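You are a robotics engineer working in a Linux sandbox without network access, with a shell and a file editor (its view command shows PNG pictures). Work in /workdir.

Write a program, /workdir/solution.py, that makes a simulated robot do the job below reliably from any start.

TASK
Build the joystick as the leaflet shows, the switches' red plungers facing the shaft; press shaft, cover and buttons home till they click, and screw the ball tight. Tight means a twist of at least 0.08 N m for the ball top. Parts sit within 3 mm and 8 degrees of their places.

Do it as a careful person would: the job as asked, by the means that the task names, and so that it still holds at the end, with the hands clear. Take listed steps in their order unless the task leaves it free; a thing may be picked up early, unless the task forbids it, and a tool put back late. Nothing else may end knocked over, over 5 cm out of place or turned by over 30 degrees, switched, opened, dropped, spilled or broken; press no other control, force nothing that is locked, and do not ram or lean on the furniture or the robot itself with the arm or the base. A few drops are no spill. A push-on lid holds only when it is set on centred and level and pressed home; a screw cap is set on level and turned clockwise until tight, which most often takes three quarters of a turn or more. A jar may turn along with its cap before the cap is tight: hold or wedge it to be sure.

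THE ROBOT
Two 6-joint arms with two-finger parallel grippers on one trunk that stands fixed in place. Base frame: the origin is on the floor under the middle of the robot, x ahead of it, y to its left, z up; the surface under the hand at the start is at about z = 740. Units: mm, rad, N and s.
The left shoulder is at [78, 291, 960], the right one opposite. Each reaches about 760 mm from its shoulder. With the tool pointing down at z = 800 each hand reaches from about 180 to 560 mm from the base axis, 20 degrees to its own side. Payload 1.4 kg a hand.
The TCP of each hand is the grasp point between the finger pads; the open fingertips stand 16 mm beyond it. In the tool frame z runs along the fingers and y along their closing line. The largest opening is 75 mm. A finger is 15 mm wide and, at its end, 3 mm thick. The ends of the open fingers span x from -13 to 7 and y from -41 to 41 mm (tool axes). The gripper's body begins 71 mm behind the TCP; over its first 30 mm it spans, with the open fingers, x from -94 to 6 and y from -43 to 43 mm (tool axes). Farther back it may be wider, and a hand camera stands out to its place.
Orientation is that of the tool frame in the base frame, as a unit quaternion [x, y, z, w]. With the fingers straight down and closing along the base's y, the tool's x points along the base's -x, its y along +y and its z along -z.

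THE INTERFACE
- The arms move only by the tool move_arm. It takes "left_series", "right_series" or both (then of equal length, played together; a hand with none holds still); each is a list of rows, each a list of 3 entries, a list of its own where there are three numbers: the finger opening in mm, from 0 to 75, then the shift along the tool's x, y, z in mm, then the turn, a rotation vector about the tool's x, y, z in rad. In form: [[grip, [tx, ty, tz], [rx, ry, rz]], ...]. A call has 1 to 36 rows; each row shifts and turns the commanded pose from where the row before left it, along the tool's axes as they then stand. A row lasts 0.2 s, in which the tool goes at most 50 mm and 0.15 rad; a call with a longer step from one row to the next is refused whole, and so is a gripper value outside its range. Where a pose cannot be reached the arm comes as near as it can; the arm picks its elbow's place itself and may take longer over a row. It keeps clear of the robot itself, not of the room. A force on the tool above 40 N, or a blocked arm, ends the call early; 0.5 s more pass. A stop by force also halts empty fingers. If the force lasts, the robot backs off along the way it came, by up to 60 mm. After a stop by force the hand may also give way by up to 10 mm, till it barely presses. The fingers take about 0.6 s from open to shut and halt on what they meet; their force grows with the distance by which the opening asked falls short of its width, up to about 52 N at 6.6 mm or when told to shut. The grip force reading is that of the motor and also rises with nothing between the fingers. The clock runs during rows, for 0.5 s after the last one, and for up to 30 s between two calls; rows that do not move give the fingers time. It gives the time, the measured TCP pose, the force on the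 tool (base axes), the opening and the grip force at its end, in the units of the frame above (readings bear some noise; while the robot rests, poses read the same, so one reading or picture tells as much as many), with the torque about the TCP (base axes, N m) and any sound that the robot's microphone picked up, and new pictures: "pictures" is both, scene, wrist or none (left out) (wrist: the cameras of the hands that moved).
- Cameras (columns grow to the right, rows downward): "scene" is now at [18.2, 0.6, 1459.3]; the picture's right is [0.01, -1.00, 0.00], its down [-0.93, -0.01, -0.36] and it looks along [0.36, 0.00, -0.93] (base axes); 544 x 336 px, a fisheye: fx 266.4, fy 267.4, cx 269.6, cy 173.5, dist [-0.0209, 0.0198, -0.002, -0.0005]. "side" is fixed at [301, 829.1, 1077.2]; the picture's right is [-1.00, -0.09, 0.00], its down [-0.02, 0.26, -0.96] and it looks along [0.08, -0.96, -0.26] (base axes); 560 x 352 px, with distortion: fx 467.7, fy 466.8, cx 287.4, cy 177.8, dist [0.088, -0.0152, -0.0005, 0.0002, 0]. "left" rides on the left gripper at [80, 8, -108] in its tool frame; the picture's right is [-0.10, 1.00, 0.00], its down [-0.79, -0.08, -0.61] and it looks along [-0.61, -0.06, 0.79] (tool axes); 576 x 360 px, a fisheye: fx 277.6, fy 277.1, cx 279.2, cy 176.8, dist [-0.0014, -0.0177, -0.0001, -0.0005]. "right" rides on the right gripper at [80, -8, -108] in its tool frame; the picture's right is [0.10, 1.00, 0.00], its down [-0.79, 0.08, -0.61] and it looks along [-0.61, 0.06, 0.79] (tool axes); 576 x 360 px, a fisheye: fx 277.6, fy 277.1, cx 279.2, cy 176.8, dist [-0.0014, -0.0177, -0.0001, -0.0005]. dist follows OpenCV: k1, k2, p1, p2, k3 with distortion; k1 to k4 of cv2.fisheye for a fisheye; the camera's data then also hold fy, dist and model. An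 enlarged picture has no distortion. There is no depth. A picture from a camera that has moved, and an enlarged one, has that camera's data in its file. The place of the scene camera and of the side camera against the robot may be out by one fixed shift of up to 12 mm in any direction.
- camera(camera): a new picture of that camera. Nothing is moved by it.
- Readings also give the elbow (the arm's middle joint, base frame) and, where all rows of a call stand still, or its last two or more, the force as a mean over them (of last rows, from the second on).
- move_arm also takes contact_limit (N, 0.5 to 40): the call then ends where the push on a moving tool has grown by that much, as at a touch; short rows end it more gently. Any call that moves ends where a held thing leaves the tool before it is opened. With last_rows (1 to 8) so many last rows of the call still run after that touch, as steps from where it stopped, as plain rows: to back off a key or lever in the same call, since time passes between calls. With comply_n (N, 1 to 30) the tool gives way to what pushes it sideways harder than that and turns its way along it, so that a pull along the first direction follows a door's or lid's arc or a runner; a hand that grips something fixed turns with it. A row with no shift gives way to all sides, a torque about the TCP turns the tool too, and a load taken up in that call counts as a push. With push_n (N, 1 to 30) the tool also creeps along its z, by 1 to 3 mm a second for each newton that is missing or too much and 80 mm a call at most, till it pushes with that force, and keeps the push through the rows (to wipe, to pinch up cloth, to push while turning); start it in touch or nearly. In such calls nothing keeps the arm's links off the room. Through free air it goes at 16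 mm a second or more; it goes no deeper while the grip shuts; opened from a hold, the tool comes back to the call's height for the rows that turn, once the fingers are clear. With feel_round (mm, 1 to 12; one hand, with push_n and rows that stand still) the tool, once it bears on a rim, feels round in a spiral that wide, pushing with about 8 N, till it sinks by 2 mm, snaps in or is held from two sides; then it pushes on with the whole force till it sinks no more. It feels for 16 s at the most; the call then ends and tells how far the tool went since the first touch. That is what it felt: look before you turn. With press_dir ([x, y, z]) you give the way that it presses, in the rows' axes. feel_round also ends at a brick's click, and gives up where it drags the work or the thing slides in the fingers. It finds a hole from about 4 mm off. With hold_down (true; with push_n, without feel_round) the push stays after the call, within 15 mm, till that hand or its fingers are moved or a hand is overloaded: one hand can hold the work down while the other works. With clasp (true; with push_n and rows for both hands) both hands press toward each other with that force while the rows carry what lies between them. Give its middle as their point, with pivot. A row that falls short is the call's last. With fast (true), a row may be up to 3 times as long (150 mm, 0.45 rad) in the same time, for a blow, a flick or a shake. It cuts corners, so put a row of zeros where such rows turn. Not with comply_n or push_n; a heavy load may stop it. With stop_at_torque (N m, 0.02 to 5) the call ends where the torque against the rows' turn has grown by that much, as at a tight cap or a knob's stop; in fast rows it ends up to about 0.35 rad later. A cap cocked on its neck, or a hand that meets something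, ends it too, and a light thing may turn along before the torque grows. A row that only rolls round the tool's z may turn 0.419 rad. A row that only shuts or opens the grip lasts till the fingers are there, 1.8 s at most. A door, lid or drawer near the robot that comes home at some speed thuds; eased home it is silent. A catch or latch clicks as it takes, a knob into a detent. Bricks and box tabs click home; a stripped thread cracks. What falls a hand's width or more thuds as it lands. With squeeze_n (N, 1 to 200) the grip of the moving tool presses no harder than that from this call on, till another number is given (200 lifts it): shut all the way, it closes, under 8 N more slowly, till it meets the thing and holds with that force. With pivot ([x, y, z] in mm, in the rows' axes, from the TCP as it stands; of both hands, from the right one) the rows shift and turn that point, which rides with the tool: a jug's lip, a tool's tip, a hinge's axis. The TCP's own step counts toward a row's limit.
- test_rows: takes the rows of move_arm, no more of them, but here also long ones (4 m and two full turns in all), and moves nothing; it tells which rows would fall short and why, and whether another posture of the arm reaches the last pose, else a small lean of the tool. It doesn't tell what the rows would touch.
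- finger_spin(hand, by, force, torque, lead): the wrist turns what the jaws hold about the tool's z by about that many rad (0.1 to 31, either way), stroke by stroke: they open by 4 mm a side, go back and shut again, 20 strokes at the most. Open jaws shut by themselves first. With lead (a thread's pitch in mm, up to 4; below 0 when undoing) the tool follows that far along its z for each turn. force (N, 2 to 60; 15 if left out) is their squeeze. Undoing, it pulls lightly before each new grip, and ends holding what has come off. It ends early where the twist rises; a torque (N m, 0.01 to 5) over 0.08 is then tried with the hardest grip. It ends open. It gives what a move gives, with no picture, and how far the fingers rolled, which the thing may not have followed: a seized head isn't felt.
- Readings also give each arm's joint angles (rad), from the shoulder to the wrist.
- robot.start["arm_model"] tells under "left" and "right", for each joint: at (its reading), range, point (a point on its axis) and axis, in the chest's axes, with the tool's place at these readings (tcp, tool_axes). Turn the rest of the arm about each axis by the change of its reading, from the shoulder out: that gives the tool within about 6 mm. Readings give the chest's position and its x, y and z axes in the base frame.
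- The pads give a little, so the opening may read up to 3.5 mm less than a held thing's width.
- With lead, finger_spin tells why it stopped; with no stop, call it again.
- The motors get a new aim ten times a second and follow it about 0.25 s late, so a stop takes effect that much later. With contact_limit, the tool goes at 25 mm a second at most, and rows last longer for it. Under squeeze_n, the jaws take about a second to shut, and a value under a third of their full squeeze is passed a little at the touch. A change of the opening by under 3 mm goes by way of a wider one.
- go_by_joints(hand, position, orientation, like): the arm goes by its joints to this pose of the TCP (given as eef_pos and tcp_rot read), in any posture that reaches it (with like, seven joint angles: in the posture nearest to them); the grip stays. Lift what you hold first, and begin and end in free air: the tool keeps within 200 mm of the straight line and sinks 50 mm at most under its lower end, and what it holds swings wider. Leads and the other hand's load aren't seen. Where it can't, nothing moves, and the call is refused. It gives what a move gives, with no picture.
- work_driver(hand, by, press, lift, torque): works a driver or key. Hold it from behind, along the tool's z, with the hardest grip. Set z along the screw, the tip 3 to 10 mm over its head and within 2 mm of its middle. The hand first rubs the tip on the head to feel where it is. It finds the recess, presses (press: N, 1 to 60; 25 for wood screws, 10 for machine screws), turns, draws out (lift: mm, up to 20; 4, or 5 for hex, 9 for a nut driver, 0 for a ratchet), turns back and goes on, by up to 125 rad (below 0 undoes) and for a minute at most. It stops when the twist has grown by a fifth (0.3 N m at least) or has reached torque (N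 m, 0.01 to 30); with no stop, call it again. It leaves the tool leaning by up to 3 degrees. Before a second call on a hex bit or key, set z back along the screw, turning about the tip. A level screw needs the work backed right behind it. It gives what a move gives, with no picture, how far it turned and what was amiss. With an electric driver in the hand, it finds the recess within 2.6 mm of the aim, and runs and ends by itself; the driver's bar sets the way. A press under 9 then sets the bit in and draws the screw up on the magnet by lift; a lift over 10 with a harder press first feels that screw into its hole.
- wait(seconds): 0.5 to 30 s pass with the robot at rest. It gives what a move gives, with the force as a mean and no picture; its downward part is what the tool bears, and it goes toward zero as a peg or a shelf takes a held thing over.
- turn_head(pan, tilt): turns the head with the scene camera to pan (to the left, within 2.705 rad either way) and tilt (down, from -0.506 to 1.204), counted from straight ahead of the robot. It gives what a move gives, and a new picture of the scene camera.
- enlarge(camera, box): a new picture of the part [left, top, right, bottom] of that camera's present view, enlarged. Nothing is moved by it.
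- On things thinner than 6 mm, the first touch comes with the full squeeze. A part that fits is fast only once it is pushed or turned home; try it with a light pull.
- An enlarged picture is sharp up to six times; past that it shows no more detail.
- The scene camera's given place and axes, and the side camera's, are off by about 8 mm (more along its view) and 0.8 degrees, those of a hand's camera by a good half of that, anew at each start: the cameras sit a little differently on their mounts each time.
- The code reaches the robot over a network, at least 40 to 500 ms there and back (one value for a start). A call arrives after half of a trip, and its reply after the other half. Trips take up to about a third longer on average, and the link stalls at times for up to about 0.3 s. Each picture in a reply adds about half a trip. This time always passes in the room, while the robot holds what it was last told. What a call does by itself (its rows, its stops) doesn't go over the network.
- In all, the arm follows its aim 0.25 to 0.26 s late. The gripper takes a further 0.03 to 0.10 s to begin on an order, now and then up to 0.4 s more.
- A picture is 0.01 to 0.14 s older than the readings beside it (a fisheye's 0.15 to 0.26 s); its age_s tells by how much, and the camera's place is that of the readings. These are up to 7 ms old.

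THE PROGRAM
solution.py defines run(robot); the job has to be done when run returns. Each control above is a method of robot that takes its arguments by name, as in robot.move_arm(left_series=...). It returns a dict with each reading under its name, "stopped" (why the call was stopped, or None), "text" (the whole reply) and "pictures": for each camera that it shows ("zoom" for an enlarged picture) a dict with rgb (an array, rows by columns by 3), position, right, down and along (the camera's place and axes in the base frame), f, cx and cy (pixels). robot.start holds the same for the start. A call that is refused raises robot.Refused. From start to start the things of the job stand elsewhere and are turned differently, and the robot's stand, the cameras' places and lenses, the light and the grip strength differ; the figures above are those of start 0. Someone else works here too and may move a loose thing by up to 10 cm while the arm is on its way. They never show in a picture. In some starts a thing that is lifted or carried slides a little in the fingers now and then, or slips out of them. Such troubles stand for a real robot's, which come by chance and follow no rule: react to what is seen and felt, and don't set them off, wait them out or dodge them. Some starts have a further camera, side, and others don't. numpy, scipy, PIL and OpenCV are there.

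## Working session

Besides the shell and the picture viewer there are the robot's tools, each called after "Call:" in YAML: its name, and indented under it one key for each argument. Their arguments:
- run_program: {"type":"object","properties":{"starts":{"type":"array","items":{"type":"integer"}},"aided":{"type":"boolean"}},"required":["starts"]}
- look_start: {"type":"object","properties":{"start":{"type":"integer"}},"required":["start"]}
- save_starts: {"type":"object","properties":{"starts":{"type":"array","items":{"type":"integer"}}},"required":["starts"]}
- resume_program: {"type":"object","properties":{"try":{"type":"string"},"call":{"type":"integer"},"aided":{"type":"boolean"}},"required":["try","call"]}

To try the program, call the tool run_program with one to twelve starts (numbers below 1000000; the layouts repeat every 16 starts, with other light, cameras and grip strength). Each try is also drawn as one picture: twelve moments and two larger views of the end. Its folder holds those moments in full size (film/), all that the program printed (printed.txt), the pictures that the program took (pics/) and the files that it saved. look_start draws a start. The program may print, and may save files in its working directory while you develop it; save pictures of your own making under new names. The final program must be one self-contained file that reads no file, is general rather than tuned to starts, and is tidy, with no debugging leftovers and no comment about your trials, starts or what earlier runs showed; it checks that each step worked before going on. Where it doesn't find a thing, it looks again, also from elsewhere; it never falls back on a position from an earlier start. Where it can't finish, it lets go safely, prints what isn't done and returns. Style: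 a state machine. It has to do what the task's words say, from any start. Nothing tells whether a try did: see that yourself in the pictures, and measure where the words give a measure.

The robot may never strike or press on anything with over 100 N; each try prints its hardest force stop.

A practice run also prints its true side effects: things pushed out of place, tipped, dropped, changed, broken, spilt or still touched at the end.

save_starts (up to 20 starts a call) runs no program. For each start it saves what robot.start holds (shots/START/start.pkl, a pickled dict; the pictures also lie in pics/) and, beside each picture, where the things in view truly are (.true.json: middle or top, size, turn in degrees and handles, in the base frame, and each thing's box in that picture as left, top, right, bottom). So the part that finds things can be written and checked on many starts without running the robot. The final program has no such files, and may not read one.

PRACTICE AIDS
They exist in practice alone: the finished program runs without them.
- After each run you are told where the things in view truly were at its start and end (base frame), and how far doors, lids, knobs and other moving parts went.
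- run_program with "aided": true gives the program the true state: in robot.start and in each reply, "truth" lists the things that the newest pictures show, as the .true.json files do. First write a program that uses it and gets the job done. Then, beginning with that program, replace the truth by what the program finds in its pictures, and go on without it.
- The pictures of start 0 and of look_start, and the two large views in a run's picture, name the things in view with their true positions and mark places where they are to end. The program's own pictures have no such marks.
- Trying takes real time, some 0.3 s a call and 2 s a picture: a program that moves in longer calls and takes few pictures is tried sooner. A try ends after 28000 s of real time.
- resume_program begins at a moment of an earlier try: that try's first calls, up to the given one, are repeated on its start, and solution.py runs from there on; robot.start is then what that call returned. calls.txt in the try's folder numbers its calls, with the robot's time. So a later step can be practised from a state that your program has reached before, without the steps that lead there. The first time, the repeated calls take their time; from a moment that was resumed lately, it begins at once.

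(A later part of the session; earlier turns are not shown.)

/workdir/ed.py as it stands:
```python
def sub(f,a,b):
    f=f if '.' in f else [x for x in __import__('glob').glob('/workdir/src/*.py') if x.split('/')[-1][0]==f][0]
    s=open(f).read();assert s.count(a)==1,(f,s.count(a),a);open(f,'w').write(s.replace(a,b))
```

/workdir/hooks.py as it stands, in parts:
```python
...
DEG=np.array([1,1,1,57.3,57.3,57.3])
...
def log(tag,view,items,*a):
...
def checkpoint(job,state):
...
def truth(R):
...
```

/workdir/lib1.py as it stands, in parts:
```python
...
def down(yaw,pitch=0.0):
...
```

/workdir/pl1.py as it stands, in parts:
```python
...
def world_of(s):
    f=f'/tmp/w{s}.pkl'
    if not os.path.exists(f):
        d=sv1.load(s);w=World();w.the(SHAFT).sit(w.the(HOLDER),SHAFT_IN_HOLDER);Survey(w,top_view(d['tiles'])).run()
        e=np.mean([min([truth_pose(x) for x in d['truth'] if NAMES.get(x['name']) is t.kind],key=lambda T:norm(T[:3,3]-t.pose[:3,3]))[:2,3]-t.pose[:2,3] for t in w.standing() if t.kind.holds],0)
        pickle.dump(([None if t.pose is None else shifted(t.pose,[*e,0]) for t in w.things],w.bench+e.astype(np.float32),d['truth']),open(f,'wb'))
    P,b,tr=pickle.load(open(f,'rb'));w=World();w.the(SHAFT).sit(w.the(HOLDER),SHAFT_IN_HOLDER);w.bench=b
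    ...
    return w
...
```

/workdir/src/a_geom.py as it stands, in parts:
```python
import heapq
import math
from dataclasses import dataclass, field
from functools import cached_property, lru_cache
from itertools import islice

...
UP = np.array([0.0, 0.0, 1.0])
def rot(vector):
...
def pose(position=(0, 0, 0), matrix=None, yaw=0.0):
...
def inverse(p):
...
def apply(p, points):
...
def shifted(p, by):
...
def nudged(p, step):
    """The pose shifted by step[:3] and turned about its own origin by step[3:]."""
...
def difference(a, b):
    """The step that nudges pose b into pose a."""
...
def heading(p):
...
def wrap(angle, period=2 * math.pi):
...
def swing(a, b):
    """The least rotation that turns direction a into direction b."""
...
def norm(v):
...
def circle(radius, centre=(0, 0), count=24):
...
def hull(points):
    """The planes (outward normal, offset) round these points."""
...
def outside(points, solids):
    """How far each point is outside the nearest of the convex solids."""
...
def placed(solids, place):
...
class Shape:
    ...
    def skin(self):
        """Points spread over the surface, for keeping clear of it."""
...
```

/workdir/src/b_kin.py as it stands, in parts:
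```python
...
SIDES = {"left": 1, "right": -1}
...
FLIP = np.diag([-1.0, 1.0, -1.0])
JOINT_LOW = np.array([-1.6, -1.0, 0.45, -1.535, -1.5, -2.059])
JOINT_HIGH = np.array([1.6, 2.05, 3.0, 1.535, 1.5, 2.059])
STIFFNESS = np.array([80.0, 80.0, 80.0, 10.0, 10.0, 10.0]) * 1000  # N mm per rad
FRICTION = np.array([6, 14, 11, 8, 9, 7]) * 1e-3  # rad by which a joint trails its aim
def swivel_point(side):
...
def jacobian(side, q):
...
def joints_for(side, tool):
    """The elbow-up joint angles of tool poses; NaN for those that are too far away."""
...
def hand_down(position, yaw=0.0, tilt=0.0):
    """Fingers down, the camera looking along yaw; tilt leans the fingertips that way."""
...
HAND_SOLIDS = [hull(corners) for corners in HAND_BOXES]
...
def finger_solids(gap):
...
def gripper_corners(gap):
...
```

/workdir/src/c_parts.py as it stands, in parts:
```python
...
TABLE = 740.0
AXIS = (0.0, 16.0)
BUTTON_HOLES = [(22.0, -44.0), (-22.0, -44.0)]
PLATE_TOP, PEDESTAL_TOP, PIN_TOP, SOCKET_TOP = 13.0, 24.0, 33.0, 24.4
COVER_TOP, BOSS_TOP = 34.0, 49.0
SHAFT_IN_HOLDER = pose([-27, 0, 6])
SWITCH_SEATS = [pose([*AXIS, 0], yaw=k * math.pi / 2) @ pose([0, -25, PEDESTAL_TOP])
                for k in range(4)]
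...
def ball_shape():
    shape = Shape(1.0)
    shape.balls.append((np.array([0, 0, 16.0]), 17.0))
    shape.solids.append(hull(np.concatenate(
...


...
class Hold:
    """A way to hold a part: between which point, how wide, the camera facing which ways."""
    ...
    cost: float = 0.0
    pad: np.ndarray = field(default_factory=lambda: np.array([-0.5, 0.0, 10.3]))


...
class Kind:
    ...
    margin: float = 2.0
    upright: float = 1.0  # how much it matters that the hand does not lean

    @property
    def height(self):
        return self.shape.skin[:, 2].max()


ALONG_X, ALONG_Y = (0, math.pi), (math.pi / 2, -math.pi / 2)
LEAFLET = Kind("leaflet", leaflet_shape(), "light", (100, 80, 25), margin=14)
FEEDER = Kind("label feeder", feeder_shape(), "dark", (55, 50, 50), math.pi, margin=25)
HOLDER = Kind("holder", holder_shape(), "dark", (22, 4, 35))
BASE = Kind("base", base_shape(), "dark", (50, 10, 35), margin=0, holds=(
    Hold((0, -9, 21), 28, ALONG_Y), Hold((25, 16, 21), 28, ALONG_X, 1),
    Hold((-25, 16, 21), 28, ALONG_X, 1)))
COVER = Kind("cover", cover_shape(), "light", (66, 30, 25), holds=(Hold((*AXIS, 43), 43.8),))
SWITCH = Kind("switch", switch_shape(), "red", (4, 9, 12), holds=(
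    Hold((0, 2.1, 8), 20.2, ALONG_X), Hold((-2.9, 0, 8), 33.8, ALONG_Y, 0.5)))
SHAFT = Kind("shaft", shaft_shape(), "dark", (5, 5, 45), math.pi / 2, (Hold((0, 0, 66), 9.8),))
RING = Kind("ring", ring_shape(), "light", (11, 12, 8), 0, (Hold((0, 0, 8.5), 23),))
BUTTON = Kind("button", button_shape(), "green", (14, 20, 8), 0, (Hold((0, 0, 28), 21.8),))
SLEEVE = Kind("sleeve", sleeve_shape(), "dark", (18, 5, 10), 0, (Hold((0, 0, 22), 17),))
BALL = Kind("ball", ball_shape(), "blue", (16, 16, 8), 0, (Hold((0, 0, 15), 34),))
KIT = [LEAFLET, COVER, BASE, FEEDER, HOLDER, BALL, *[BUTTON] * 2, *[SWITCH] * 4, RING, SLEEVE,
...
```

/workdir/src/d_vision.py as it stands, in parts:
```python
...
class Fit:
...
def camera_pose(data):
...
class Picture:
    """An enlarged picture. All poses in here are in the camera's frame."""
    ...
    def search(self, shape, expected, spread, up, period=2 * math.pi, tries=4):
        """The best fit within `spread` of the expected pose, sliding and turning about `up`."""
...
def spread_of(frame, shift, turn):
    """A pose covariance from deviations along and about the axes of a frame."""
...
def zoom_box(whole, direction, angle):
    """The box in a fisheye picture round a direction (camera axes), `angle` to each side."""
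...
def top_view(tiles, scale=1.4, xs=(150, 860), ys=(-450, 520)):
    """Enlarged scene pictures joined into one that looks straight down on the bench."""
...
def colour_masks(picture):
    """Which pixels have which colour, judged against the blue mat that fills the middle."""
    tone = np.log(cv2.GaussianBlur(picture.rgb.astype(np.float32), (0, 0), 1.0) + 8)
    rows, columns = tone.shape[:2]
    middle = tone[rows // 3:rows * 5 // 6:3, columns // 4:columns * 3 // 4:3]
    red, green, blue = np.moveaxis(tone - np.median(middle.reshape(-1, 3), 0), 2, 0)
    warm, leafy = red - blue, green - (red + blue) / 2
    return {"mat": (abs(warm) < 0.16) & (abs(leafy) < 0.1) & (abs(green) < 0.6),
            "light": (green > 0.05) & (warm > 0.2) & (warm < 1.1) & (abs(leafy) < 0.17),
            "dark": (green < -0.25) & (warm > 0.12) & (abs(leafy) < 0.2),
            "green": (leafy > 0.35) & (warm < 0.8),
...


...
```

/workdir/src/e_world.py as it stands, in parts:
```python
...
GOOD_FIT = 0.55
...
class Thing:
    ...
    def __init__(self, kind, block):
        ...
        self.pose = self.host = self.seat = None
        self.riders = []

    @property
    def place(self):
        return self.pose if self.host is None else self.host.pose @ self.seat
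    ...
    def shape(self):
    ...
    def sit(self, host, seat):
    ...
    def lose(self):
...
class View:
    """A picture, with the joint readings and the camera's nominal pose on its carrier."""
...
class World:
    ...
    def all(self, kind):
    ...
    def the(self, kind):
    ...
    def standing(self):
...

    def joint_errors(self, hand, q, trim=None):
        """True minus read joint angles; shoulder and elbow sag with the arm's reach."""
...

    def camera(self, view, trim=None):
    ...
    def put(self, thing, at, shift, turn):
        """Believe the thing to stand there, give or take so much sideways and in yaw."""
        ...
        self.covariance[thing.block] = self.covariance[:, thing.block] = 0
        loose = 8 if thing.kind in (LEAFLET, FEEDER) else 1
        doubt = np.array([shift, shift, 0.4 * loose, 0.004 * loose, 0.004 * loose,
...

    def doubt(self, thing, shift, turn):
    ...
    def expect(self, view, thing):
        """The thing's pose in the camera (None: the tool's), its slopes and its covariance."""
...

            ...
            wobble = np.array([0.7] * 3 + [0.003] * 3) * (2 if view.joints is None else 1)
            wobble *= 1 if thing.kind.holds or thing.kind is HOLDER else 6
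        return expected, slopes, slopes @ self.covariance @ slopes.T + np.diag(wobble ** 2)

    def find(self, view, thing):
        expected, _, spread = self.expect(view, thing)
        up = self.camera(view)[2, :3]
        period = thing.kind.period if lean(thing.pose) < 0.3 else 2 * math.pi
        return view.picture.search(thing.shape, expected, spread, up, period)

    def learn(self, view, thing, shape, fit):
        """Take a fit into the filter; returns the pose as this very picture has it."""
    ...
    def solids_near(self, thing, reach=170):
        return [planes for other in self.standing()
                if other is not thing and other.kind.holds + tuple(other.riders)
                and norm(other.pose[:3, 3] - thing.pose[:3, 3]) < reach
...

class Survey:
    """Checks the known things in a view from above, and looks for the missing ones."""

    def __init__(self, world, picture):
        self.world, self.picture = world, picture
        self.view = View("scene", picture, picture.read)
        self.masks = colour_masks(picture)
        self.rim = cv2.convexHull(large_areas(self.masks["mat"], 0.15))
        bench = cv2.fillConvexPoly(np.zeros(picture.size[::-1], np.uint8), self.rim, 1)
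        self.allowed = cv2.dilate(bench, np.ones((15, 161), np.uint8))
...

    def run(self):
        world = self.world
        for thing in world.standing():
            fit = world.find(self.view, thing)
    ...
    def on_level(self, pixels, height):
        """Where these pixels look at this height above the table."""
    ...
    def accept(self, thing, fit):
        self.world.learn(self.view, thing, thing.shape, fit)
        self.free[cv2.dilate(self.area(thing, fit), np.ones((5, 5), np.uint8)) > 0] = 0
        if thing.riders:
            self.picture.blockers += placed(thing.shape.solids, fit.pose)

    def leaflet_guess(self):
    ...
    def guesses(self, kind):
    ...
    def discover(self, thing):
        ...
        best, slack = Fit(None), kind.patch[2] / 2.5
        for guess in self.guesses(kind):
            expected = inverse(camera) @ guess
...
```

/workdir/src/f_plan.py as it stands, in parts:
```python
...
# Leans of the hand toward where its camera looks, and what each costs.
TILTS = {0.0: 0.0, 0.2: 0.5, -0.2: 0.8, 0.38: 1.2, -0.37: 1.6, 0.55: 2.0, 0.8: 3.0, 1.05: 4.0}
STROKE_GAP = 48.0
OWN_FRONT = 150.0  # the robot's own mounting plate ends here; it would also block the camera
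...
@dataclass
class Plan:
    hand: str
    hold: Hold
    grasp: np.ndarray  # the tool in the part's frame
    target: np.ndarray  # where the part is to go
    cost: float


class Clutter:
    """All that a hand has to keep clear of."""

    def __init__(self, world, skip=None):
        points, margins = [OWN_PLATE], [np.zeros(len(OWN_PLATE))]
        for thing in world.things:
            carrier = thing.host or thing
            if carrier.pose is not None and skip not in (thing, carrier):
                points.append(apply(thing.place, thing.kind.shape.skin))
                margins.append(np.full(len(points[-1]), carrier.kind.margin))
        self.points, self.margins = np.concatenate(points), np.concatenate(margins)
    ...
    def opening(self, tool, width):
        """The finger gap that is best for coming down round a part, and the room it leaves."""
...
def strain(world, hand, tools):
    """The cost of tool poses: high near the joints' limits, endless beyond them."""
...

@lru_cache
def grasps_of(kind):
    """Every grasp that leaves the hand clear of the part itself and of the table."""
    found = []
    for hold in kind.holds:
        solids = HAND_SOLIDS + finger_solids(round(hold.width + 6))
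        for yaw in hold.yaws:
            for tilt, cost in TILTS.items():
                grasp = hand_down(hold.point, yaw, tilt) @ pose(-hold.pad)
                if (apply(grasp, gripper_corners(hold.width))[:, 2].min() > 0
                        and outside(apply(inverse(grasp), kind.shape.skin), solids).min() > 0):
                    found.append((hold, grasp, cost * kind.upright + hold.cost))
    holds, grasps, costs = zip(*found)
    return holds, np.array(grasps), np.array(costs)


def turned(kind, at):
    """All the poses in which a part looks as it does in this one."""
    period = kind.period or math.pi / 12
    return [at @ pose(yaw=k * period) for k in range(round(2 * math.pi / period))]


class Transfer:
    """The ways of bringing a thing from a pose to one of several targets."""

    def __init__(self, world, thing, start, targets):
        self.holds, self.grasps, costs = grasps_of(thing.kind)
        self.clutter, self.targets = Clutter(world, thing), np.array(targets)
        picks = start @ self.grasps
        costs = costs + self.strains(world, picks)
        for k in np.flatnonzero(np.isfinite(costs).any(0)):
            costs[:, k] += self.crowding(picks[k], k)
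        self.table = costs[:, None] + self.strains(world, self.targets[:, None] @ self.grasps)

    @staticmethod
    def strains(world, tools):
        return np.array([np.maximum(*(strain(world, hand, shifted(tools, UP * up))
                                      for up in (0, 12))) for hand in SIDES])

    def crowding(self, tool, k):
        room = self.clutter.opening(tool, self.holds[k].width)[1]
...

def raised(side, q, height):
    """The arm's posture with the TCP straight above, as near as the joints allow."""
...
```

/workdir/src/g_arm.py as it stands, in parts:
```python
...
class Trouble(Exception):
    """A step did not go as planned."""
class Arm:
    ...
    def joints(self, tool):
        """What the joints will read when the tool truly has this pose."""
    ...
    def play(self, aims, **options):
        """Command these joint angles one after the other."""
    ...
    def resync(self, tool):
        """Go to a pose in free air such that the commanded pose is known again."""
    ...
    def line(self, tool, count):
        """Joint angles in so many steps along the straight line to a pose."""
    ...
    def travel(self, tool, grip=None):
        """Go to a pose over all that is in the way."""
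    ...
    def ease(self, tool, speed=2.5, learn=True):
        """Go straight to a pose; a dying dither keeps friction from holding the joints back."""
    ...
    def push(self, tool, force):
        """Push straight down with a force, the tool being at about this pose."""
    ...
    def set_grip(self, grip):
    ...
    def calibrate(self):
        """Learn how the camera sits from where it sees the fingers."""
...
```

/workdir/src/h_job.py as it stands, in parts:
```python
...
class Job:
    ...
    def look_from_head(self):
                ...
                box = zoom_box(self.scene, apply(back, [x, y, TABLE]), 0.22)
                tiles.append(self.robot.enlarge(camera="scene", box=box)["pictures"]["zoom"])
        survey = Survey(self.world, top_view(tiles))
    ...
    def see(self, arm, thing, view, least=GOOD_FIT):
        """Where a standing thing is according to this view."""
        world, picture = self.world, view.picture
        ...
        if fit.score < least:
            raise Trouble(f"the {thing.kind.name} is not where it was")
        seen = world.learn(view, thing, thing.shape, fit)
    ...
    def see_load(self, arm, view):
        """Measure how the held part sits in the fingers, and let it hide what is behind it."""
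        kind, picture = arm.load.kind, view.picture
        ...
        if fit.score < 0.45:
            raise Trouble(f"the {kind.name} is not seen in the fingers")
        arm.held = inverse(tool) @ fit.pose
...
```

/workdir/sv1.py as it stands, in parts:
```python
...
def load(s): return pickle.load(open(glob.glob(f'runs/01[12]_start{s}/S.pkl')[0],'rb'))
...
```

```bash
cd /workdir && cat > pl2.py <<'E'
from pl1 import *
for s in map(int,sys.argv[1:]):
    w=world_of(s);base=w.the(BASE)
    print('layout',s%16,[(t.kind.name,t.pose[:2,3].round().tolist()) for t in w.standing()])
    H,G,C=grasps_of(SWITCH)
    for p in w.all(SWITCH):
        cl=Clutter(w,p);picks=p.place@G;st=Transfer.strains(w,picks)
        print(p.place[:2,3].round(),round(math.degrees(heading(p.place))),[(['l','r'][h],H[k].width,round(math.degrees(heading(G[k]@pose(matrix=FLIP)))),round(math.asin(-G[k][2,0]),2),round(cl.opening(picks[k],H[k].width)[1],1)) for h in (0,1) for k in range(len(G)) if np.isfinite(st[h,k])])
    print([(H[k].width,round(math.degrees(heading(G[k]@pose(matrix=FLIP)))),round(math.asin(-G[k][2,0]),2)) for k in range(len(G))])
E
python3 pl2.py 17 19 | cut -c1-900
```

```text
layout 1 [('leaflet', [715.0, 112.0]), ('cover', [499.0, 247.0]), ('base', [365.0, 106.0]), ('label feeder', [507.0, 435.0]), ('holder', [365.0, -28.0]), ('ball', [292.0, 5.0]), ('button', [247.0, 238.0]), ('button', [234.0, 172.0]), ('switch', [221.0, 44.0]), ('switch', [279.0, -186.0]), ('switch', [484.0, 123.0]), ('switch', [423.0, -15.0]), ('ring', [358.0, -162.0]), ('sleeve', [475.0, -62.0])]
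[221.  44.] -169 [('l', 20.2, 180, -0.0, np.float64(-12.3)), ('l', 20.2, 180, -0.2, np.float64(-3.5)), ('l', 20.2, 180, -0.37, np.float64(0.5)), ('r', 20.2, 180, -0.0, np.float64(-12.3)), ('r', 20.2, 180, -0.2, np.float64(-3.5)), ('r', 20.2, 180, -0.37, np.float64(0.5))]
[ 279. -186.] -19 [('l', 20.2, 0, 0.2, np.float64(7.5)), ('l', 20.2, 0, 0.38, np.float64(-2.7)), ('l', 20.2, 0, 0.55, np.float64(-11.5)), ('l', 33.8, -90, 0.2, np.float64(25.0)), ('l', 33.8, -90, 0.38, np.float64(28.7)), ('l', 33.8, -90, 0.55, np.float64(25.0)), ('r', 20.2, 0, -0.0, np.float64(27.5)), ('r', 20.2, 0, 0.2, np.float64(7.5)), ('r', 20.2, 0, -0.2, np.float64(19.9)), ('r', 20.2, 0, 0.38, np.float64(-2.7)), ('r', 20.2, 0, -0.37, np.float64(12.4)), ('r', 20.2, 0, 0.55, np.float64(-11.5)), ('r', 33.8, 90, -0.0, np.float64(26.4)), ('r', 33.8, 90, 0.2, np.float64(28.3)), ('r', 33.8, 90, -0.2, np.float64(24.8)), ('r', 33.8, 90, 0.38, np.float64(31.1)), ('r', 33.8, 90, -0.37, np.float64(18.4)), ('r', 33.8, 90, 0.55, np.float64(32.2))]
[484. 123.] 81 [('l', 20.2, 0, -0.0, np.float64(15.4)), ('l', 20.2, 0, 0.2, np.float64(22.7)), ('l', 20.2, 0, -0.2, np.float64(1.1)), ('l', 20.2, 0, 0.38, np.float64(21.9)), ('l', 20.2, 0, -0.37, np.float64(-4.5)), ('l', 20.2, 0, 0.55, np.float64(19.4)), ('l', 20.2, 180, -0.0, np.float64(20.4)), ('l', 20.2, 180, 0.2, np.float64(23.0)), ('l', 20.2, 180, -0.2, np.float64(17.8)), ('l', 20.2, 180, 0.38, np.float64(12.8)), ('l', 20.2, 180, -0.37, np.float64(12.9)), ('l', 20.2, 180, 0.55, np.float64(-4.3)), ('l', 33.8, -90, -0.0, np.float64(22.8)), ('l', 33.8, -90, 0.2, np.float64(20.3)), ('l', 33.8, -90, 0.38, np.float64(17.7)), ('l', 33.8, -90, 0.55, np.float64(14.9)), ('r', 20.2, 0, 0.55, np.float64(19.4))]
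[423. -15.] 85 [('l', 20.2, 180, -0.0, np.float64(2.5)), ('l', 20.2, 180, 0.2, np.float64(2.5)), ('l', 20.2, 180, 0.38, np.float64(2.5)), ('l', 20.2, 180, 0.55, np.float64(2.5)), ('l', 33.8, -90, -0.0, np.float64(9.4)), ('l', 33.8, -90, 0.2, np.float64(3.8)), ('l', 33.8, -90, 0.38, np.float64(-1.6)), ('l', 33.8, -90, 0.55, np.float64(-9.9)), ('r', 20.2, 0, -0.0, np.float64(2.5)), ('r', 20.2, 0, 0.2, np.float64(2.5)), ('r', 20.2, 0, -0.2, np.float64(2.5)), ('r', 20.2, 0, 0.38, np.float64(2.5)), ('r', 20.2, 0, 0.55, np.float64(2.8)), ('r', 33.8, -90, -0.0, np.float64(9.4)), ('r', 33.8, -90, 0.2, np.float64(3.8)), ('r', 33.8, -90, 0.38, np.float64(-1.6)), ('r', 33.8, -90, 0.55, np.float64(-9.9))]
[(20.2, 0, -0.0), (20.2, 0, 0.2), (20.2, 0, -0.2), (20.2, 0, 0.38), (20.2, 0, -0.37), (20.2, 0, 0.55), (20.2, 180, -0.0), (20.2, 180, 0.2), (20.2, 180, -0.2), (20.2, 180, 0.38), (20.2, 180, -0.37), (20.2, 180, 0.55), (33.8, 90, -0.0), (33.8, 90, 0.2), (33.8, 90, -0.2), (33.8, 90, 0.38), (33.8, 90, -0.37), (33.8, 90, 0.55), (33.8, -90, -0.0), (33.8, -90, 0.2), (33.8, -90, -0.2), (33.8, -90, 0.38), (33.8, -90, -0.37), (33.8, -90, 0.55)]
layout 3 [('leaflet', [812.0, 12.0]), ('cover', [454.0, 223.0]), ('base', [459.0, 32.0]), ('label feeder', [609.0, 388.0]), ('holder', [541.0, -161.0]), ('ball', [601.0, -3.0]), ('button', [311.0, -103.0]), ('button', [306.0, 86.0]), ('switch', [648.0, 62.0]), ('switch', [373.0, -63.0]), ('switch', [451.0, -96.0]), ('switch', [619.0, -108.0]), ('ring', [341.0, 228.0]), ('sleeve', [357.0, -165.0])]
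[648.  62.] -91 []
[373. -63.] -95 [('l', 20.2, 0, -0.0, np.float64(19.3)), ('l', 20.2, 0, 0.2, np.float64(21.7)), ('l', 20.2, 0, 0.38, np.float64(23.9)), ('l', 20.2, 0, 0.55, np.float64(24.3)), ('l', 33.8, 90, -0.0, np.float64(10.1)), ('l', 33.8, 90, 0.2, np.float64(13.4)), ('l', 33.8, 90, 0.38, np.float64(14.1)), ('l', 33.8, 90, 0.55, np.float64(15.9)), ('r', 20.2, 180, -0.0, np.float64(20.1)), ('r', 20.2, 180, 0.2, np.float64(24.0)), ('r', 20.2, 180, -0.2, np.float64(13.2)), ('r', 20.2, 180, 0.38, np.float64(19.8)), ('r', 20.2, 180, -0.37, np.float64(6.7)), ('r', 20.2, 180, 0.55, np.float64(16.4)), ('r', 33.8, 90, -0.0, np.float64(10.1)), ('r', 33.8, 90, 0.2, np.float64(13.4)), ('r', 33.8, 90, -0.2, np.float64(5.7)), ('r', 33.8, 90, 0.38, np.float64(14.1)), ('r', 33.8, 90, -0.37, np.float64(5.2)), ('r', 33.8, 90, 0.55, np.float64(15.9))]
[451. -96.] 172 [('l', 20.2, 180, 0.38, np.float64(8.0)), ('l', 20.2, 180, 0.55, np.float64(11.6)), ('l', 33.8, 90, 0.38, np.float64(15.2)), ('l', 33.8, 90, 0.55, np.float64(15.6)), ('r', 20.2, 180, -0.0, np.float64(-19.6)), ('r', 20.2, 180, 0.2, np.float64(-7.3)), ('r', 20.2, 180, -0.2, np.float64(-22.1)), ('r', 20.2, 180, 0.38, np.float64(8.0)), ('r', 20.2, 180, 0.55, np.float64(11.6)), ('r', 33.8, -90, -0.0, np.float64(18.8)), ('r', 33.8, -90, 0.2, np.float64(11.1)), ('r', 33.8, -90, -0.2, np.float64(15.3)), ('r', 33.8, -90, 0.38, np.float64(10.7)), ('r', 33.8, -90, 0.55, np.float64(10.8))]
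[ 619. -108.] 102 [('r', 33.8, -90, 0.55, np.float64(-17.1))]
[(20.2, 0, -0.0), (20.2, 0, 0.2), (20.2, 0, -0.2), (20.2, 0, 0.38), (20.2, 0, -0.37), (20.2, 0, 0.55), (20.2, 180, -0.0), (20.2, 180, 0.2), (20.2, 180, -0.2), (20.2, 180, 0.38), (20.2, 180, -0.37), (20.2, 180, 0.55), (33.8, 90, -0.0), (33.8, 90, 0.2), (33.8, 90, -0.2), (33.8, 90, 0.38), (33.8, 90, -0.37), (33.8, 90, 0.55), (33.8, -90, -0.0), (33.8, -90, 0.2), (33.8, -90, -0.2), (33.8, -90, 0.38), (33.8, -90, -0.37), (33.8, -90, 0.55)]
```

```bash
cd /workdir && cp -r src src_v1 && sed -n '/plan sleeve/,/plan ball/p' runs/023_start0/printed.txt | grep -v "^==" | tail -12 | cut -c1-120; python3 - <<'P'
from ed import sub
sub('c','''    upright: float = 1.0  # how much it matters that the hand does not lean

    @property
    def height(self):
        return self.shape.skin[:, 2].max()
''','''    rough: bool = False  # it is only an obstacle, and its shape is a rough one
    twist: float = 0.0  # how far the hand has to turn it before letting go

    @property
    def height(self):
        return self.shape.skin[:, 2].max()

    @property
    def radius(self):
        return np.linalg.norm(self.shape.skin[:, :2], axis=1).max()
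''')
sub('c','(100, 80, 25), margin=14)','(100, 80, 25), margin=14, rough=True)')
sub('c','math.pi, margin=25)','math.pi, margin=25, rough=True)')
sub('c',''', margin=0, holds=(
    Hold((0, -9, 21), 28, ALONG_Y), Hold((25, 16, 21), 28, ALONG_X, 1),
    Hold((-25, 16, 21), 28, ALONG_X, 1)))''',', margin=0)')
sub('c','''0, (Hold((0, 0, 15), 34),))''','''0,
            (Hold(BALL_CENTRE, 34, pad=(-2.5, 0, 6.5)),), twist=1.0)''')
sub('c','''    pad: np.ndarray = field(default_factory=lambda: np.array([-0.5, 0.0, 10.3]))
''','''    pad: tuple = (-0.5, 0, 10.3)  # where that point lies in the tool's frame

    def grasp(self, yaw, tilt):
        """The tool in the part's frame."""
        return hand_down(self.point, yaw, tilt) @ inverse(pose(self.pad))
''')
sub('c','''SHAFT_IN_HOLDER =''','''BALL_CENTRE = (0.0, 0.0, 16.0)
SHAFT_IN_HOLDER =''')
sub('c','np.array([0, 0, 16.0]), 17.0','np.array(BALL_CENTRE), 17.0')
sub('c','PLATE_TOP, PEDESTAL_TOP, PIN_TOP, SOCKET_TOP = 13.0, 24.0, 33.0, 24.4','PLATE_TOP, PEDESTAL_TOP, SOCKET_TOP = 13.0, 24.0, 24.4')
sub('e','loose = 8 if thing.kind in (LEAFLET, FEEDER) else 1','loose = 8 if thing.kind.rough else 1')
sub('e','wobble *= 1 if thing.kind.holds or thing.kind is HOLDER else 6','wobble *= 6 if thing.kind.rough else 1')
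sub('e','if other is not thing and other.kind.holds + tuple(other.riders)','if other is not thing and not other.kind.rough')
sub('e','''    def find(self, view, thing):
        expected, _, spread = self.expect(view, thing)
        up = self.camera(view)[2, :3]
''','''    def find(self, view, thing, shift=0.0, turn=0.0):
        """The best fit of a thing that may have moved by about so much."""
        expected, _, spread = self.expect(view, thing)
        up = self.camera(view)[2, :3]
        spread = spread + spread_of(inverse(self.camera(view)), [shift, shift, 0], [0, 0, turn])
''')
sub('e','''    def __init__(self, world, picture):
        self.world, self.picture = world, picture
        self.view = View("scene", picture, picture.read)
        self.masks = colour_masks(picture)''','''    def __init__(self, world, view):
        self.world, self.view, self.picture = world, view, view.picture
        self.masks = colour_masks(self.picture)''')
sub('e','np.zeros(picture.size[::-1], np.uint8)','np.zeros(self.picture.size[::-1], np.uint8)')
sub('e','''    def run(self):
        world = self.world
''','''    def whole(self):
        """The view shows all of the bench."""
        world = self.world
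''')
sub('e','''        for thing in world.things:
            if thing.pose is None and thing.host is None:
                self.discover(thing)
        world.bench = self.on_level(self.rim[:, 0], 0)[:, :2].astype(np.float32)
''','''        for thing in world.missing():
            self.discover(thing)
        world.bench = self.on_level(self.rim[:, 0], 0)[:, :2]

    def partial(self):
        """The view shows a part of the bench."""
        for thing in self.world.standing():
            if not thing.kind.rough:
                self.take_up(thing, Fit(self.world.expect(self.view, thing)[0]))
        for thing in self.world.missing():
            if not thing.kind.rough:
                self.discover(thing)
''')
sub('e','''        self.world.learn(self.view, thing, thing.shape, fit)
        self.free[''','''        self.world.learn(self.view, thing, thing.shape, fit)
        self.take_up(thing, fit)

    def take_up(self, thing, fit):
        self.free[''')
sub('e','''    def joint_errors(''','''    def missing(self):
        return [thing for thing in self.things
                if thing.pose is None and thing.host is None and not thing.held]

    def joint_errors(''')
sub('e','''        self.riders = []

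''','''        self.riders = []
        self.held = False

''')
sub('e','''        for guess in self.guesses(kind):''','''        covered = any(rider.kind is COVER for rider in thing.riders)
        for guess in self.guesses(COVER if covered else kind):''')
sub('d','''    rows, columns = tone.shape[:2]
    middle = tone[rows // 3:rows * 5 // 6:3, columns // 4:columns * 3 // 4:3]
    red, green, blue = np.moveaxis(tone - np.median(middle.reshape(-1, 3), 0), 2, 0)
''','''    rows, columns = tone.shape[:2]
    middle = np.s_[rows // 3:rows * 5 // 6:3, columns // 4:columns * 3 // 4:3]
    shown = picture.rgb.any(2)
    mat = np.median(tone[middle][shown[middle]], 0)
    red, green, blue = np.moveaxis(tone - mat, 2, 0)
''')
sub('d','''"dark": (green < -0.25) & (warm > 0.12) & (abs(leafy) < 0.2),''','''"dark": (green < -0.25) & (warm > 0.12) & (abs(leafy) < 0.2) & shown,''')
s=open('src/f_plan.py').read()
a=s.index('@lru_cache\ndef grasps_of');b=s.index('def raised(')
s=s[:a]+'''@lru_cache
def grasps_of(kind):
    """Every grasp that leaves the hand clear of the part itself and of the table."""
    found = []
    for hold in kind.holds:
        solids = HAND_SOLIDS + finger_solids(round(hold.width + 6))
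        for yaw, (tilt, cost) in product(hold.yaws, TILTS.items()):
            grasp = hold.grasp(yaw, tilt)
            lift = max(0, 1.5 - apply(grasp, gripper_corners(hold.width))[:, 2].min())
            grasp = shifted(grasp, UP * lift)
            if lift < 2.5 and outside(apply(inverse(grasp), kind.shape.skin), solids).min() > 0:
                found.append((hold, grasp, cost + hold.cost))
    holds, grasps, costs = zip(*found)
    return holds, np.array(grasps), np.array(costs)


def turned(kind, at):
    """All the poses in which a part looks as it does in this one."""
    period = kind.period or math.pi / 12
    return [at @ pose(yaw=k * period) for k in range(round(2 * math.pi / period))]


def strains(world, tools, rise):
    """For each hand, the cost of tool poses from which it must be able to rise so far."""
    return np.array([np.maximum(strain(world, hand, tools),
                                strain(world, hand, shifted(tools, UP * rise)) / 2)
                     for hand in SIDES])


class Grips:
    """The ways to take hold of a thing, with their costs for each hand."""

    def __init__(self, world, thing):
        self.world, self.thing, self.clutter = world, thing, Clutter(world, thing)
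        self.holds, self.grasps, self.costs = grasps_of(thing.kind)
        self.skew = 0.0

    def at(self, place, rise=LIFT, skew=0.0):
        """Skewed jaws meet the thing at an angle, and square it up as they shut."""
        self.skew, tools = skew, place @ pose(yaw=skew) @ self.grasps
        self.costs = self.costs + strains(self.world, tools, rise) + 4 * abs(skew)
        for k in np.flatnonzero(np.isfinite(self.costs).any(0)):
            self.costs[:, k] += self.crowding(tools[k], self.holds[k].spread(skew))
        return self

    def only(self, hand, hold, grasp):
        self.holds, self.grasps = [hold], grasp[None]
        self.costs = np.array([[0 if side == hand else np.inf] for side in SIDES])
        return self

    def crowding(self, tool, width):
        room = self.clutter.opening(tool, width)[1]
        return np.inf if room < 0 else 0.15 * max(0, 9 - room)

    def table(self, targets, rise=LIFT, twist=0.0):
        """The cost, by hand, target and grasp, of bringing the thing to the targets."""
        able = np.isfinite(self.costs).any(0)
        table = np.full((len(SIDES), len(targets), len(able)), np.inf)
        ends = [strains(self.world, (targets @ pose(yaw=-turn))[:, None] @ self.grasps[able], rise)
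                for turn in {0.0, twist / 2, twist}]
        table[..., able] = self.costs[:, None, able] + np.max(ends, 0)
        return table

    def plan(self, targets, rise=LIFT, twist=0.0, extras=0.0):
        """The cheapest plan, or None; extras are further costs of the targets."""
        table = self.table(np.array(targets), rise, twist) + np.reshape(extras, (-1, 1))
        best, found = None, 0
        for index in np.argsort(table, axis=None)[:600]:
            hand, target, k = np.unravel_index(index, table.shape)
            cost = table[hand, target, k]
            if cost == np.inf or best and (cost > best.cost - 0.2 or found > 25):
                break
            cost += self.crowding(targets[target] @ self.grasps[k], self.holds[k].width)
            found += cost < np.inf
            if cost < (best.cost if best else np.inf):
                best = Plan(self.thing, list(SIDES)[hand], self.holds[k], self.grasps[k],
                            self.skew, targets[target], cost)
        return best


def cheapest(plans):
    return min(filter(None, plans), key=lambda plan: plan.cost, default=None)


def depth_in(outline, points):
    """How far the points lie inside the convex hull of an outline; below zero outside it."""
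    return -outside(points, [hull(outline[:, :2])])


def free_spots(world, thing, near, avoid=()):
    """Poses on the bench where a thing can be set down, and what each costs."""
    grid = np.mgrid[280:521:24, -300:301:24].reshape(2, -1).T.astype(float)
    radius = thing.kind.radius
    room = cKDTree(Clutter(world, thing).points[:, :2]).query(grid)[0] - radius
    for outline in avoid:
        room = np.minimum(room, -depth_in(outline, grid) - radius)
    good = (room > 8) & (depth_in(world.bench, grid) > 0.8 * radius + 15)
    cost = 0.04 * np.clip(40 - room, 0, None) + np.linalg.norm(grid - near[:2], axis=1) / 400
    yaws = np.arange(12) * math.pi / 6
    spots = [pose([*spot, TABLE], yaw=yaw) for spot in grid[good] for yaw in yaws]
    return np.reshape(spots, (-1, 4, 4)), np.repeat(cost[good], len(yaws))


class Planner:
    """Plans the next move of a part toward the seat of a step."""

    def __init__(self, world, step):
        self.world, self.step = world, step
        self.seat = world.the(BASE).pose @ shifted(step.seat, UP * step.drop)

    def to_seat(self, grips):
        kind = self.step.kind
        return grips.plan(turned(kind, self.seat), self.step.clear - self.step.drop, kind.twist)

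    def to_bench(self, choices, near, avoid=()):
        """Sets the part down where it can be taken up again for its seat."""
        thing = choices[0].thing
        spots, costs = free_spots(self.world, thing, near, avoid)
        onward = Grips(self.world, thing).at(self.seat, self.step.clear - self.step.drop)
        costs = costs + onward.table(spots).min((0, 2))
        plan = cheapest(grips.plan(spots, extras=costs) for grips in choices)
        return plan and replace(plan, relay=True)

    def direct(self, part):
        return self.to_seat(Grips(self.world, part).at(part.place))

    def relay(self, part, avoid=()):
        if part.kind is SHAFT:
            return None
        skews = (0, 0.3, -0.3, 0.6, -0.6) if part.kind is SWITCH else (0,)
        choices = [Grips(self.world, part).at(part.place, skew=skew) for skew in skews]
        return self.to_bench(choices, part.place[:3, 3], avoid)

    def clearing(self, part, steps):
        """Moves another part out of the way of the hand."""
        for other in self.world.standing():
            near = min(norm((other.pose - at)[:2, 3]) for at in (part.place, self.seat))
            if other is part or not other.kind.holds or near > 150 + other.kind.radius:
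                continue
            stood, other.pose = other.pose, None
            plan = self.direct(part) or self.relay(part)
            other.pose = stood
            if plan:
                avoid = [apply(at @ plan.grasp, gripper_corners(60))
                         for at in (part.place @ pose(yaw=plan.skew), plan.target)]
                step = next(step for step in steps if step.kind is other.kind and not step.done)
                if plan := Planner(self.world, step).relay(other, avoid):
                    return plan
        return None


def swung(tool, centre, angle):
    """The pose turned clockwise about the upright line through a point."""
    return pose(centre, yaw=-angle) @ pose(-centre) @ tool


def turning_room(world, hand, tool, centre, angles):
    """For each angle, whether the open hand can be swung so far round the ball."""
    tools = np.array([swung(tool, centre, angle) for angle in angles])
    clutter = Clutter(world, world.the(BALL))
    costs = np.max([strain(world, hand, shifted(tools, UP * up)) for up in (-7, 10)], 0)
    return [cost < np.inf and clutter.room(shifted(at, UP * -7), STROKE_GAP) > 4
            for cost, at in zip(costs, tools)]


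def best_stroke(world, centre):
    """The longest easy stroke round the ball, or None."""
    angles, strokes = np.arange(140) * math.pi / 35, []
    for hand, (tilt, cost) in product(SIDES, TILTS.items()):
        grasp, run = shifted(BALL.holds[0].grasp(0, tilt), -np.array(BALL_CENTRE)), 0
        room = turning_room(world, hand, shifted(grasp, centre), centre, angles[:70])
        for angle, free in zip(angles, room + room):
            run = run + 1 if free else 0
            span = (run - 1) * angles[1]
            used = min(0.88 * span, 2.7)
            if used > 0.25:
                first = swung(grasp, np.zeros(3), angle - (span + used) / 2)
                strokes.append(Stroke(hand, first, used, 0.25 * cost - used - 0.05 * span))
    return cheapest(strokes)


'''+s[b:]
s=s.replace('''class Plan:
    hand: str
    hold: Hold
    grasp: np.ndarray  # the tool in the part's frame
    target: np.ndarray  # where the part is to go
    cost: float
''','''class Plan:
    part: Thing
    hand: str
    hold: Hold
    grasp: np.ndarray  # the tool in the part's frame
    skew: float  # by how much the jaws turn the part as they shut
    target: np.ndarray  # where the part is to go
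    cost: float
    relay: bool = False  # the target is a spot on the bench


@dataclass
class Stroke:
    hand: str
    first: np.ndarray  # the tool's pose at its start, from the ball's centre
    angle: float
    cost: float
''')
s=s.replace('0.55: 2.0, 0.8: 3.0, 1.05: 4.0}','0.55: 2.0, 0.7: 2.8, 0.82: 3.5,\n         1.05: 4.5}').replace('STROKE_GAP = 48.0','LIFT = 30.0\nSTROKE_GAP = 48.0')
open('src/f_plan.py','w').write(s)
sub('c','''    def grasp(self, yaw, tilt):''','''    def spread(self, skew):
        """How wide the part is for jaws that meet it at this angle."""
        return self.width + 20 * abs(skew)

    def grasp(self, yaw, tilt):''')
sub('a','import heapq\n','');sub('a','dataclass, field','dataclass, field, replace');sub('a','import islice','import product')
P
cat > src/h_eyes.py <<'E'
# ----------------------------------------------------------------------------
# Looking
# ----------------------------------------------------------------------------


class Eyes:
    def __init__(self, robot, world):
        self.robot, self.world = robot, world

    def scan_from_head(self):
        scene = self.robot.turn_head(pan=0.0, tilt=1.05)["pictures"]["scene"]
        back = inverse(camera_pose(scene))
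        boxes = [zoom_box(scene, apply(back, [x, y, TABLE]), 0.22)
                 for x, y in product((290, 570), (-270, 10, 290))]
        picture = top_view([self.robot.enlarge(camera="scene", box=box)["pictures"]["zoom"]
                            for box in boxes])
        view = View("scene", picture, picture.read)
        Survey(self.world, view).whole()
        log("survey", view, [(t.shape, Fit(self.world.expect(view, t)[0])) for t in self.world.standing()], [t.kind.name for t in self.world.missing()])  #D

    def scan_from_hand(self, arm):
        ahead = (arm.tool @ [-30, 0, 240, 1])[0]
        tiles = [arm.enlarge([ahead, arm.tool[1, 3] + aside, TABLE], 150) for aside in (-230, 0, 230)]
        view = arm.as_view(top_view(tiles))
        Survey(self.world, view).partial()
        log("survey", view, [(t.shape, Fit(self.world.expect(view, t)[0])) for t in self.world.standing()], [t.kind.name for t in self.world.missing()])  #D

    def see(self, view, thing, least=GOOD_FIT):
        """Where a standing thing is according to this view."""
        world, picture = self.world, view.picture
        own = picture.blockers
        picture.blockers = own + placed(world.solids_near(thing), inverse(world.camera(view)))
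        fit = world.find(view, thing)
        if fit.score < least + 0.15:
            moved = world.find(view, thing, 5, 0.1 if thing.kind.period else 0)
            if moved.score > max(fit.score + 0.12, GOOD_FIT + 0.1):
                world.doubt(thing, 5, 0.1)
                fit = moved
        log("see", view, [(thing.shape, fit)], thing.kind.name, round(fit.score, 2), fit.count, difference(world.camera(view) @ fit.pose, thing.pose) * DEG)  #D
        if fit.score < least:
            raise Trouble(f"the {thing.kind.name} is not where it was")
        seen = world.learn(view, thing, thing.shape, fit)
        picture.blockers = own
        return seen

    def see_load(self, arm, view):
        """Measure how the held part sits in the fingers, and let it hide what is behind it."""
        kind, picture = arm.load.kind, view.picture
        tool = self.world.expect(view, None)[0]
        expected = tool @ arm.held
        fit, slid = (picture.search(kind.shape, expected, spread_of(tool, shift, turn),
                                    expected[:3, 2], kind.period, 4)
                     for shift, turn in (([1.2, 0.5, 0.25], [0.01, 0.02, 0.015]),
                                         ([3, 0.5, 5], [0.01, 0.1, 0.05])))
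        step = difference(inverse(tool) @ slid.pose, arm.held)
        scores = fit.score, slid.score  #D
        if slid.score > fit.score + 0.04 and (abs(step[2]) > 2.2 or norm(step[3:]) > 0.05):
            fit = slid
        log("load", view, [(kind.shape, fit)], kind.name, *scores, fit.count, difference(inverse(tool) @ fit.pose, arm.held) * DEG, step * DEG)  #D
        if fit.score < 0.45:
            raise Trouble(f"the {kind.name} is not seen in the fingers")
        arm.held = inverse(tool) @ fit.pose
        picture.blockers = picture.blockers + placed(kind.shape.solids, fit.pose)

    def see_seated(self, view, kind, seat):
        """The pose, in the base's frame, of a part that should be on a seat; None if unseen."""
        base, picture = self.world.the(BASE), view.picture
        own, back = picture.blockers, inverse(self.world.camera(view))
        picture.blockers = own + placed(kind.shape.solids, back @ base.pose @ seat)
        frame = self.see(view, base, 0.4)
        frame = inverse(self.world.camera(view)) @ frame
        picture.blockers = own + placed(base.shape.solids, frame)
        spread = spread_of(frame, [0.6, 0.6, 4], [0.03, 0.03, 0.03])
        fit = picture.search(kind.shape, frame @ seat, spread, frame[:3, 2], kind.period)
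        log("seated", view, [(kind.shape, fit)], kind.name, fit.score, fit.count, difference(inverse(frame) @ fit.pose, seat) * DEG)  #D
        return inverse(frame) @ fit.pose if fit.score > 0.45 else None
E
git mv 2>/dev/null; mv src/h_job.py /tmp/h_job_old.py
cat > src/i_job.py <<'E'
# ----------------------------------------------------------------------------
# The job: a state machine in which each state returns the next one
# ----------------------------------------------------------------------------

PATIENCE = 6  # troubles that one step may have
THREAD = 6.0  # the length of the ball's thread, at 1 mm a turn
TIGHT = 0.17  # N m beyond the running torque


@dataclass(eq=False)
class Step:
    name: str
    kind: Kind
    seat: np.ndarray  # in the base's frame
    catches: tuple  # heights above the seat at which the part can catch on something
    clear: float  # the height above the seat at which it is brought in
    drop: float = 0.0  # the height above the seat at which it is let go
    clicks: bool = False
    done: bool = False
    troubles: int = 0
    relays: int = 0


def leaflet_steps():
    return [*[Step(f"switch {k + 1}", SWITCH, seat, (9.5,), 26)
              for k, seat in enumerate(SWITCH_SEATS)],
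            Step("shaft", SHAFT, pose([*AXIS, 13]), (11.5,), 36, clicks=True),
            Step("ring", RING, pose([*AXIS, SOCKET_TOP]), (78.5, 68.5), 94, drop=11),
            Step("cover", COVER, pose([0, 0, 12]), (58, 15), 104, clicks=True),
            *[Step(f"button {k + 1}", BUTTON, pose([*hole, 28]), (18,), 34, clicks=True)
              for k, hole in enumerate(BUTTON_HOLES)],
            Step("sleeve", SLEEVE, pose([*AXIS, 61]), (42, 32), 58),
            Step("ball", BALL, pose([*AXIS, 95]), (8,), 24, drop=THREAD)]


class Job:
    def __init__(self, robot):
        self.robot, self.world = robot, World()
        self.eyes = Eyes(robot, self.world)
        self.arms = {hand: Arm(robot, self.world, hand) for hand in SIDES}
        self.base, self.steps = self.world.the(BASE), leaflet_steps()
        self.world.the(SHAFT).sit(self.world.the(HOLDER), SHAFT_IN_HOLDER)
        self.arm = self.plan = self.stroke = None
        self.seat = self.goal = None  # the part's seat in the base's frame, and as last seen
        self.catches, self.attempts = [], 0
        self.turned, self.torques = 0.0, []

    @property
    def step(self):
        return next((step for step in self.steps if not step.done), None)

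    def run(self, state):
        while state:
            checkpoint(self, state)  #D
            try:
                state = state()
            except (Trouble, self.robot.Refused, np.linalg.LinAlgError) as trouble:
                print(f"Trouble in {state.__name__}: {trouble}")
                state = self.after_trouble(state)
        undone = [step.name for step in self.steps if not step.done]
        print("Not done: " + ", ".join(undone) if undone else "The joystick is built.")

    def after_trouble(self, state):
        if state == self.finish:
            return None
        if self.step is None or state == self.give_up:
            return self.finish
        self.step.troubles += 1
        return self.recover if self.step.troubles <= PATIENCE else self.give_up

    # -- helpers --

    def use(self, arm):
        for other in self.arms.values():
            if other is not arm:
                other.park()
        self.arm = arm
        return arm

    def loose_parts(self):
        return [part for part in self.world.all(self.step.kind)
                if part.host is not self.base and (part.host or part).pose is not None]

    def look_at_seat(self, radius=60):
        """Measure the held part and its seat in one picture."""
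        arm, kind = self.arm, self.step.kind
        middle = apply(arm.tool @ arm.held, UP * kind.height / 3)
        view = arm.view(middle, max(radius, kind.radius + 15))
        self.eyes.see_load(arm, view)
        self.goal = self.eyes.see(view, self.base, 0.4 if kind is COVER else 0.5) @ self.seat

    def miss(self):
        return difference(self.arm.tool @ self.arm.held, self.goal)

    def above_seat(self, height, aside=(0, 0)):
        """The tool's pose that has the held part so high above its seat."""
        return shifted(self.goal, [*aside, height]) @ inverse(self.arm.held)

    def clicked(self):
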